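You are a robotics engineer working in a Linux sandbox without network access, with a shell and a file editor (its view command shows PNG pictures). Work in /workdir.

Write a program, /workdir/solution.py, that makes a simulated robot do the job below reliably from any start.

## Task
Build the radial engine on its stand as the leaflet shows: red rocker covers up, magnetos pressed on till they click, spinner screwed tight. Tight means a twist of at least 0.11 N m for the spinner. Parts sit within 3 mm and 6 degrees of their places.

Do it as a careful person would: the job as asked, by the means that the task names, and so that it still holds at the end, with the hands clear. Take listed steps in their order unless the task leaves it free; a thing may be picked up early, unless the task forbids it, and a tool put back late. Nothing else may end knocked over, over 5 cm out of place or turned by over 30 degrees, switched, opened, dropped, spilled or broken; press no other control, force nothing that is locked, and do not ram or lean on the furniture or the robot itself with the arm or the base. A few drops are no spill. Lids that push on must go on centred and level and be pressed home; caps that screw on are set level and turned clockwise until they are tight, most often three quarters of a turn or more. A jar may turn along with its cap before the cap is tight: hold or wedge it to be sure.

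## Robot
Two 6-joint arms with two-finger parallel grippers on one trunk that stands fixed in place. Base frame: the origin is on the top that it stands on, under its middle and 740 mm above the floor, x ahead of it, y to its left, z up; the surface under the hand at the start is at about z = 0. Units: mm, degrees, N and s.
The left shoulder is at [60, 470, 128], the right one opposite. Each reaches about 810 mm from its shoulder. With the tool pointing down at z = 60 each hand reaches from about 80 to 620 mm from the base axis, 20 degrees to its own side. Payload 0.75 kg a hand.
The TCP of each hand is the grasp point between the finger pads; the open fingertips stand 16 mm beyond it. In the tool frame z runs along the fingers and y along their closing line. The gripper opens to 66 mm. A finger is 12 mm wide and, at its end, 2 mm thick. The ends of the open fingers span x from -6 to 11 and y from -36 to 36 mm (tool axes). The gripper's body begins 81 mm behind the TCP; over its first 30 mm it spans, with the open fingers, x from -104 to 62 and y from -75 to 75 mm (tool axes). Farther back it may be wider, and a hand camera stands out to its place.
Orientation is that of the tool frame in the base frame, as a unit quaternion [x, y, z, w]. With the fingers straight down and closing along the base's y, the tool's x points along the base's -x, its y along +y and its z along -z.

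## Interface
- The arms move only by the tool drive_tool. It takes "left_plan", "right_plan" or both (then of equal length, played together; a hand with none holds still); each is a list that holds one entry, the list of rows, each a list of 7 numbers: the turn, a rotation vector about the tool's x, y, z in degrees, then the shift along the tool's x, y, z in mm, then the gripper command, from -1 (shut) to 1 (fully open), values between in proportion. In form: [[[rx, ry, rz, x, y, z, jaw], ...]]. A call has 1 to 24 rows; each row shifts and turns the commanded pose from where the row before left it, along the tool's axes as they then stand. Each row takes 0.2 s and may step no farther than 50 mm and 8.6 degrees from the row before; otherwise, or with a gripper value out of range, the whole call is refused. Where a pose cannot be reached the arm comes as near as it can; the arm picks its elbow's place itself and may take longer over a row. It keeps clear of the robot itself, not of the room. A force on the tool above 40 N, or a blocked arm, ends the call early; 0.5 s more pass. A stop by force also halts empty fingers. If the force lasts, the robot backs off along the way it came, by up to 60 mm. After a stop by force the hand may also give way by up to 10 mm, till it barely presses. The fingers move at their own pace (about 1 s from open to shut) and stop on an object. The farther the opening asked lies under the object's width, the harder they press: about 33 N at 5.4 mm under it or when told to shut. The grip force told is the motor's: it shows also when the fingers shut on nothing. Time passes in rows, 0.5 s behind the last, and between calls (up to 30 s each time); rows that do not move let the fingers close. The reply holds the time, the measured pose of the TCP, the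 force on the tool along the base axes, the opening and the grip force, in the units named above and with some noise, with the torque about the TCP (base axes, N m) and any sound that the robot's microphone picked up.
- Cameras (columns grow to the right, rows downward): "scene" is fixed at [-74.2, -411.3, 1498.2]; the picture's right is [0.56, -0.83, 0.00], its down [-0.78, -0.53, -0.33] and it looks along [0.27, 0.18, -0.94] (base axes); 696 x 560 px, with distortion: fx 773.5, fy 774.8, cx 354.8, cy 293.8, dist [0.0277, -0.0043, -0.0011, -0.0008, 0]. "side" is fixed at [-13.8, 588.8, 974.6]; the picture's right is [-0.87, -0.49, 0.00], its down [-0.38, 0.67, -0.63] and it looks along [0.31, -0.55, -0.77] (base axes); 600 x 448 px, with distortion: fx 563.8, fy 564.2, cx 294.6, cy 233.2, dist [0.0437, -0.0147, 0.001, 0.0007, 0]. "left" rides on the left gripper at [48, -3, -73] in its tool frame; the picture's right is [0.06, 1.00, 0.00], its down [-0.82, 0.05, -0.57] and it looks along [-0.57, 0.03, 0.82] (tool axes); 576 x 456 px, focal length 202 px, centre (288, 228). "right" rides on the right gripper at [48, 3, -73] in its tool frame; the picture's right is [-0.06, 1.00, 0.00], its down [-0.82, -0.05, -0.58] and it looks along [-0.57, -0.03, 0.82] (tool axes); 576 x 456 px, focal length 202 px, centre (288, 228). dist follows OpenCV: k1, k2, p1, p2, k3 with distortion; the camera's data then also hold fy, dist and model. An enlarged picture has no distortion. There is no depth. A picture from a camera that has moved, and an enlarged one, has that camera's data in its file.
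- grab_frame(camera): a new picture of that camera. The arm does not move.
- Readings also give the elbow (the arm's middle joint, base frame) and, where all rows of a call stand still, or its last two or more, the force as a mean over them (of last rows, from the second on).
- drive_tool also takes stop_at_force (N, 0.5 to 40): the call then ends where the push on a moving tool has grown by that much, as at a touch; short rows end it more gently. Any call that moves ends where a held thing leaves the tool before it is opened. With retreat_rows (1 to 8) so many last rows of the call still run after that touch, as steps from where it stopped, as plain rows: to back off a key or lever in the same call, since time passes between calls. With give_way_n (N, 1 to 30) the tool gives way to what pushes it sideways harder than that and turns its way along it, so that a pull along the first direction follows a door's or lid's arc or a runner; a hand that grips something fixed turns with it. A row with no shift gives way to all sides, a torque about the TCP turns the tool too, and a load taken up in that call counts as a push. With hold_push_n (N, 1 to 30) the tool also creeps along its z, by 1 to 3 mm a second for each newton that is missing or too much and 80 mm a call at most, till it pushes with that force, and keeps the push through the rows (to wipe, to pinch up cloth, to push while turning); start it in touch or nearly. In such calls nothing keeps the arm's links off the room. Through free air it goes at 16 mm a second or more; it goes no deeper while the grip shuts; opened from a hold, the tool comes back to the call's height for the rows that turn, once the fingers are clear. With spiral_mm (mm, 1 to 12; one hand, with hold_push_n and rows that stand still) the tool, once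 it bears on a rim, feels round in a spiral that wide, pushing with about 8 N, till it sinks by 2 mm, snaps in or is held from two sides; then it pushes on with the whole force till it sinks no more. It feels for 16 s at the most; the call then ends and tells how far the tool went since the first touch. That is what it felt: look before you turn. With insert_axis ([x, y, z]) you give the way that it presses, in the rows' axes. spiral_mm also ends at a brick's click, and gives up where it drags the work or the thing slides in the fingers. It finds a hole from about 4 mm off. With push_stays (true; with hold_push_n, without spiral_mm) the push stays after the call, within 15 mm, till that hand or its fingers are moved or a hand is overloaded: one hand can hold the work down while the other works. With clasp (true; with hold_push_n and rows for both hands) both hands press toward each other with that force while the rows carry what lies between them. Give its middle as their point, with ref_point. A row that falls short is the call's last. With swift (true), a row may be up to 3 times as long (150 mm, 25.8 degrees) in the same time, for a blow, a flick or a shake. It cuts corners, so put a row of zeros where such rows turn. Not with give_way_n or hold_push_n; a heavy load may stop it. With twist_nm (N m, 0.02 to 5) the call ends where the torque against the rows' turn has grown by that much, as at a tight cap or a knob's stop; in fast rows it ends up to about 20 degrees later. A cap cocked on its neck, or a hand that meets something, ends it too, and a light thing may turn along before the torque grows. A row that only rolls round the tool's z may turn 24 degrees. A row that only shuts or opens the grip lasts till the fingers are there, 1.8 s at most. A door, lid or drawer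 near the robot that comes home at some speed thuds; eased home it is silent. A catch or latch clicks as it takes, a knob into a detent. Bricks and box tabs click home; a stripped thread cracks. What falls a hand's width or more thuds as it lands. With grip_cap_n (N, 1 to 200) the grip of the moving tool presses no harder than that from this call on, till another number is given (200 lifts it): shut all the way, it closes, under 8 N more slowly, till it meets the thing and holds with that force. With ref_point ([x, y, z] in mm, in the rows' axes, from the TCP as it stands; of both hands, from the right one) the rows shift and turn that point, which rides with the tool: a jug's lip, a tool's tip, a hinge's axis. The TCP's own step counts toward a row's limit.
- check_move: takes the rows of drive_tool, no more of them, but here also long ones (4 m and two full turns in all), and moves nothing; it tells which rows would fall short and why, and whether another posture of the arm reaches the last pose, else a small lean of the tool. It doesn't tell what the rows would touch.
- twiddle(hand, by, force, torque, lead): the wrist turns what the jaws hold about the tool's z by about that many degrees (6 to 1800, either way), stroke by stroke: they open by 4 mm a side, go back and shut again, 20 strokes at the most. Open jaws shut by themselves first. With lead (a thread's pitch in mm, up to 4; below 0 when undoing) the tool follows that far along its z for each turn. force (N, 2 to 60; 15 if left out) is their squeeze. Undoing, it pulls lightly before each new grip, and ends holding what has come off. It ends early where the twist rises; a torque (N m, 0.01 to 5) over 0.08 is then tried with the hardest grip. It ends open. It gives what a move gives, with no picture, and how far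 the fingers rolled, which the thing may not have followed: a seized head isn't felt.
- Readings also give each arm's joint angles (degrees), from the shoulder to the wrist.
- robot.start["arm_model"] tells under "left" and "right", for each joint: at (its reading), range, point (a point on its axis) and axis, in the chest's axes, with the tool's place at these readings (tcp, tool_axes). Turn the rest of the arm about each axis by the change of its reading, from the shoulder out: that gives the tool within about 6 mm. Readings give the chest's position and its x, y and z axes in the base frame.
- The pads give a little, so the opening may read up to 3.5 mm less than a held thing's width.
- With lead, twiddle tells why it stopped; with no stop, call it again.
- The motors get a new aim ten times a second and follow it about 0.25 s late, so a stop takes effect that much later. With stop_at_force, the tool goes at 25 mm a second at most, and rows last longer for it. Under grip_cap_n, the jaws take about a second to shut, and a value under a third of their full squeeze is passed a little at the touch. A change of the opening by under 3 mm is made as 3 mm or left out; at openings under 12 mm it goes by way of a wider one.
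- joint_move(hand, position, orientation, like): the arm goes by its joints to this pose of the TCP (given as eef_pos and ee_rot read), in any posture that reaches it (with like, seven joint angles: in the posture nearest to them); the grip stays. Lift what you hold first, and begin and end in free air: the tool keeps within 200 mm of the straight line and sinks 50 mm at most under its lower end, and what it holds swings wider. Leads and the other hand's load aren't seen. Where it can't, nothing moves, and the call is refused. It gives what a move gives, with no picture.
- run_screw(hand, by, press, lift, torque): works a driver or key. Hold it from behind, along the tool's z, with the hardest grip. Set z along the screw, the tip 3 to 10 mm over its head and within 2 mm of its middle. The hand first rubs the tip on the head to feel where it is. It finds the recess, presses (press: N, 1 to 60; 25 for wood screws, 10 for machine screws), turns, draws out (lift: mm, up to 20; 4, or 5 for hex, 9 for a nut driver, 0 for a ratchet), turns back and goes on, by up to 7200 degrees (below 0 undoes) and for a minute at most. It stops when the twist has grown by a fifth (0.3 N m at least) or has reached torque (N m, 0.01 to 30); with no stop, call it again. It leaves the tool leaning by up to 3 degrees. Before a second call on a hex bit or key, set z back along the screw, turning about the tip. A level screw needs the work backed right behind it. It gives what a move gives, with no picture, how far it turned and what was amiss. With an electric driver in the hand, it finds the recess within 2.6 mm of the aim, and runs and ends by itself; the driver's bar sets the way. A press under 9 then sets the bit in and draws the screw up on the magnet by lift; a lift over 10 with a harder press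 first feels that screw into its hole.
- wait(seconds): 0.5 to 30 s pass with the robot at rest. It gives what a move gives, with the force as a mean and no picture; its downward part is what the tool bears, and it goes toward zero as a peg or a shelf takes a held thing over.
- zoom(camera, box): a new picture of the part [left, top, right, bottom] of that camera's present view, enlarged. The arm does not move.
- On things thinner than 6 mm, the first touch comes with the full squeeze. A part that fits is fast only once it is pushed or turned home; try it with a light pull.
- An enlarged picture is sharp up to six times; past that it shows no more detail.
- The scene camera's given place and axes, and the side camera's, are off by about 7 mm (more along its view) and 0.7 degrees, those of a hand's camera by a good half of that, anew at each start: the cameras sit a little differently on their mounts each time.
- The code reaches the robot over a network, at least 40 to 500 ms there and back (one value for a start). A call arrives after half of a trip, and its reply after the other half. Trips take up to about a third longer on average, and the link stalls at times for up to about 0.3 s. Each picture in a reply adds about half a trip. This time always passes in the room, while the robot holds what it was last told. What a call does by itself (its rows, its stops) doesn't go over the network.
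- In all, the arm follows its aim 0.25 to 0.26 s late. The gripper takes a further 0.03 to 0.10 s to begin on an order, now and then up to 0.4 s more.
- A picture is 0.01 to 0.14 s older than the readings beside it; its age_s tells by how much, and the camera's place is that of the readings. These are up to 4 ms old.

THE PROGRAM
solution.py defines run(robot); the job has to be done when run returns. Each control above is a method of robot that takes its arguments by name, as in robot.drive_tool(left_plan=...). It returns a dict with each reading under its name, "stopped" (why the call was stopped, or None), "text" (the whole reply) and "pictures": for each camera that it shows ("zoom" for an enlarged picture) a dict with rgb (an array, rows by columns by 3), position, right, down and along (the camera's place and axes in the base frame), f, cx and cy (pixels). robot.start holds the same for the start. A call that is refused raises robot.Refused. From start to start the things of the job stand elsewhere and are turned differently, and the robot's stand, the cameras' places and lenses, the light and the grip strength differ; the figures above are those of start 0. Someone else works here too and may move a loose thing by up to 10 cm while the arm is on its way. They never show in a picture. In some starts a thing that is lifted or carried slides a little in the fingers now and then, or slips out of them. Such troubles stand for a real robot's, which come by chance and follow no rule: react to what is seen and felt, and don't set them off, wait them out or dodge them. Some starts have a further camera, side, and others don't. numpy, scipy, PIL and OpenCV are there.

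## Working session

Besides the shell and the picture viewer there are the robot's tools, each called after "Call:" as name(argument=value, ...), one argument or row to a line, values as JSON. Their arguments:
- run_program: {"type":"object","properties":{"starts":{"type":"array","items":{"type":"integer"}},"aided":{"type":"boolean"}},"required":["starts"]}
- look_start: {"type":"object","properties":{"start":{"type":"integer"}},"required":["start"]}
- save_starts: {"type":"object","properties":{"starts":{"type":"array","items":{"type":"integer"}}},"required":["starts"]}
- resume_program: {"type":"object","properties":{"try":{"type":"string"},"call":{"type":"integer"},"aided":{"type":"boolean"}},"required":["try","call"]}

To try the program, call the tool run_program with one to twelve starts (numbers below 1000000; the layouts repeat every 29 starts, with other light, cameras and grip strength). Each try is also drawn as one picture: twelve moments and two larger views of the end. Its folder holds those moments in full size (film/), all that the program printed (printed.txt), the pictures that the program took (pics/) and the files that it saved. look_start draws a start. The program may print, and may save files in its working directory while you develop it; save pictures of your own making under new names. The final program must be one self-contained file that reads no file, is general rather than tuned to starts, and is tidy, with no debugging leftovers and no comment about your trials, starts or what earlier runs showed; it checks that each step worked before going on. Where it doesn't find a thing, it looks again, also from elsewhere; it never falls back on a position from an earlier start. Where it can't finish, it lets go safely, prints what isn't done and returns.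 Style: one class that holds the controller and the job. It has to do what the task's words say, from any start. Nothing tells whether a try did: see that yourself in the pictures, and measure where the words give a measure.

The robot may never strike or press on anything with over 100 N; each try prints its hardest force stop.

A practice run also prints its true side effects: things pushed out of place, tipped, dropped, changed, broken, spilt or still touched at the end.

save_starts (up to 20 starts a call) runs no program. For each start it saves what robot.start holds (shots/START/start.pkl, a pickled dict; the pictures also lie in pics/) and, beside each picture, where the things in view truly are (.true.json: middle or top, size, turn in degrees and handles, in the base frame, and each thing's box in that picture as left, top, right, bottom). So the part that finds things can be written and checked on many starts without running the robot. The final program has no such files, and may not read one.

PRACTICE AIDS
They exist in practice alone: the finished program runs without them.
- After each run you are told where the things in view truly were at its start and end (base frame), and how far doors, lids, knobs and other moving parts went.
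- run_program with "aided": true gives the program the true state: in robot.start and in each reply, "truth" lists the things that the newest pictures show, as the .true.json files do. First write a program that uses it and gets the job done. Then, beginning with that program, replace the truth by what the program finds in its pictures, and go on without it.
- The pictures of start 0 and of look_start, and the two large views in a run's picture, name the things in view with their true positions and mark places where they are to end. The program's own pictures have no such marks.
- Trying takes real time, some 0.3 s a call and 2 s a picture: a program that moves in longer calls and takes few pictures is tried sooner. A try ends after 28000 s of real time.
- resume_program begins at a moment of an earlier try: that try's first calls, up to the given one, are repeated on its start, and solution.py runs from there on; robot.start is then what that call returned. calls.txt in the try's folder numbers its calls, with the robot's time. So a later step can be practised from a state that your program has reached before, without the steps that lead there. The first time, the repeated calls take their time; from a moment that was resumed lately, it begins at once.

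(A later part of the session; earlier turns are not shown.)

View /workdir/v/c.png

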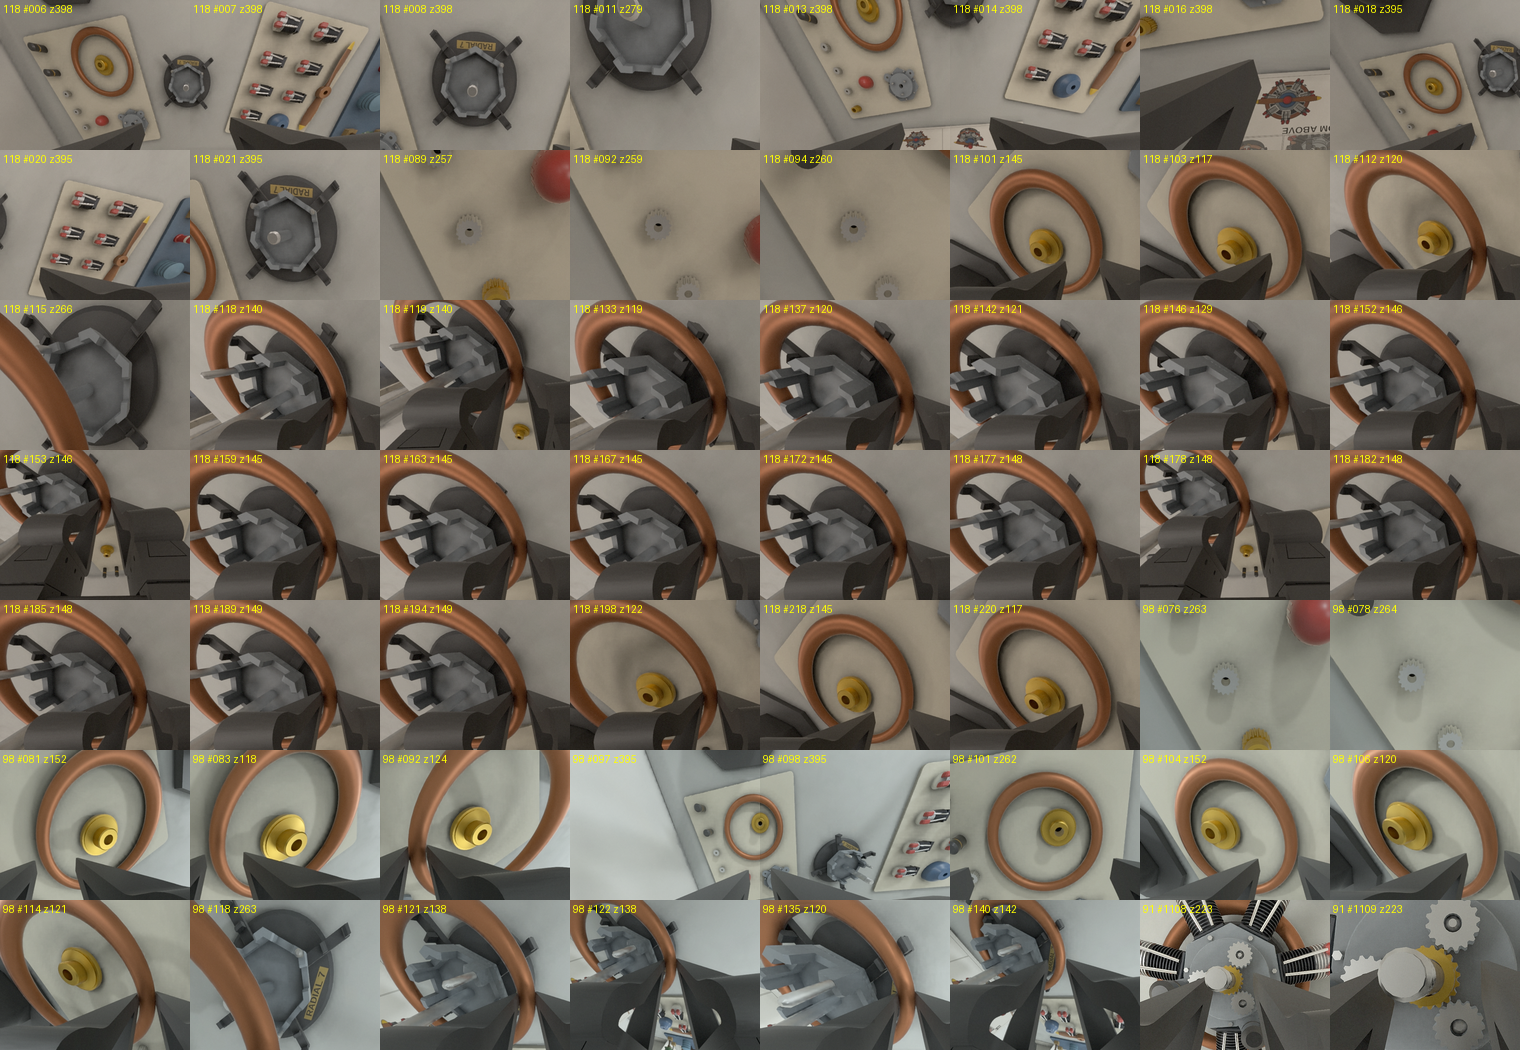

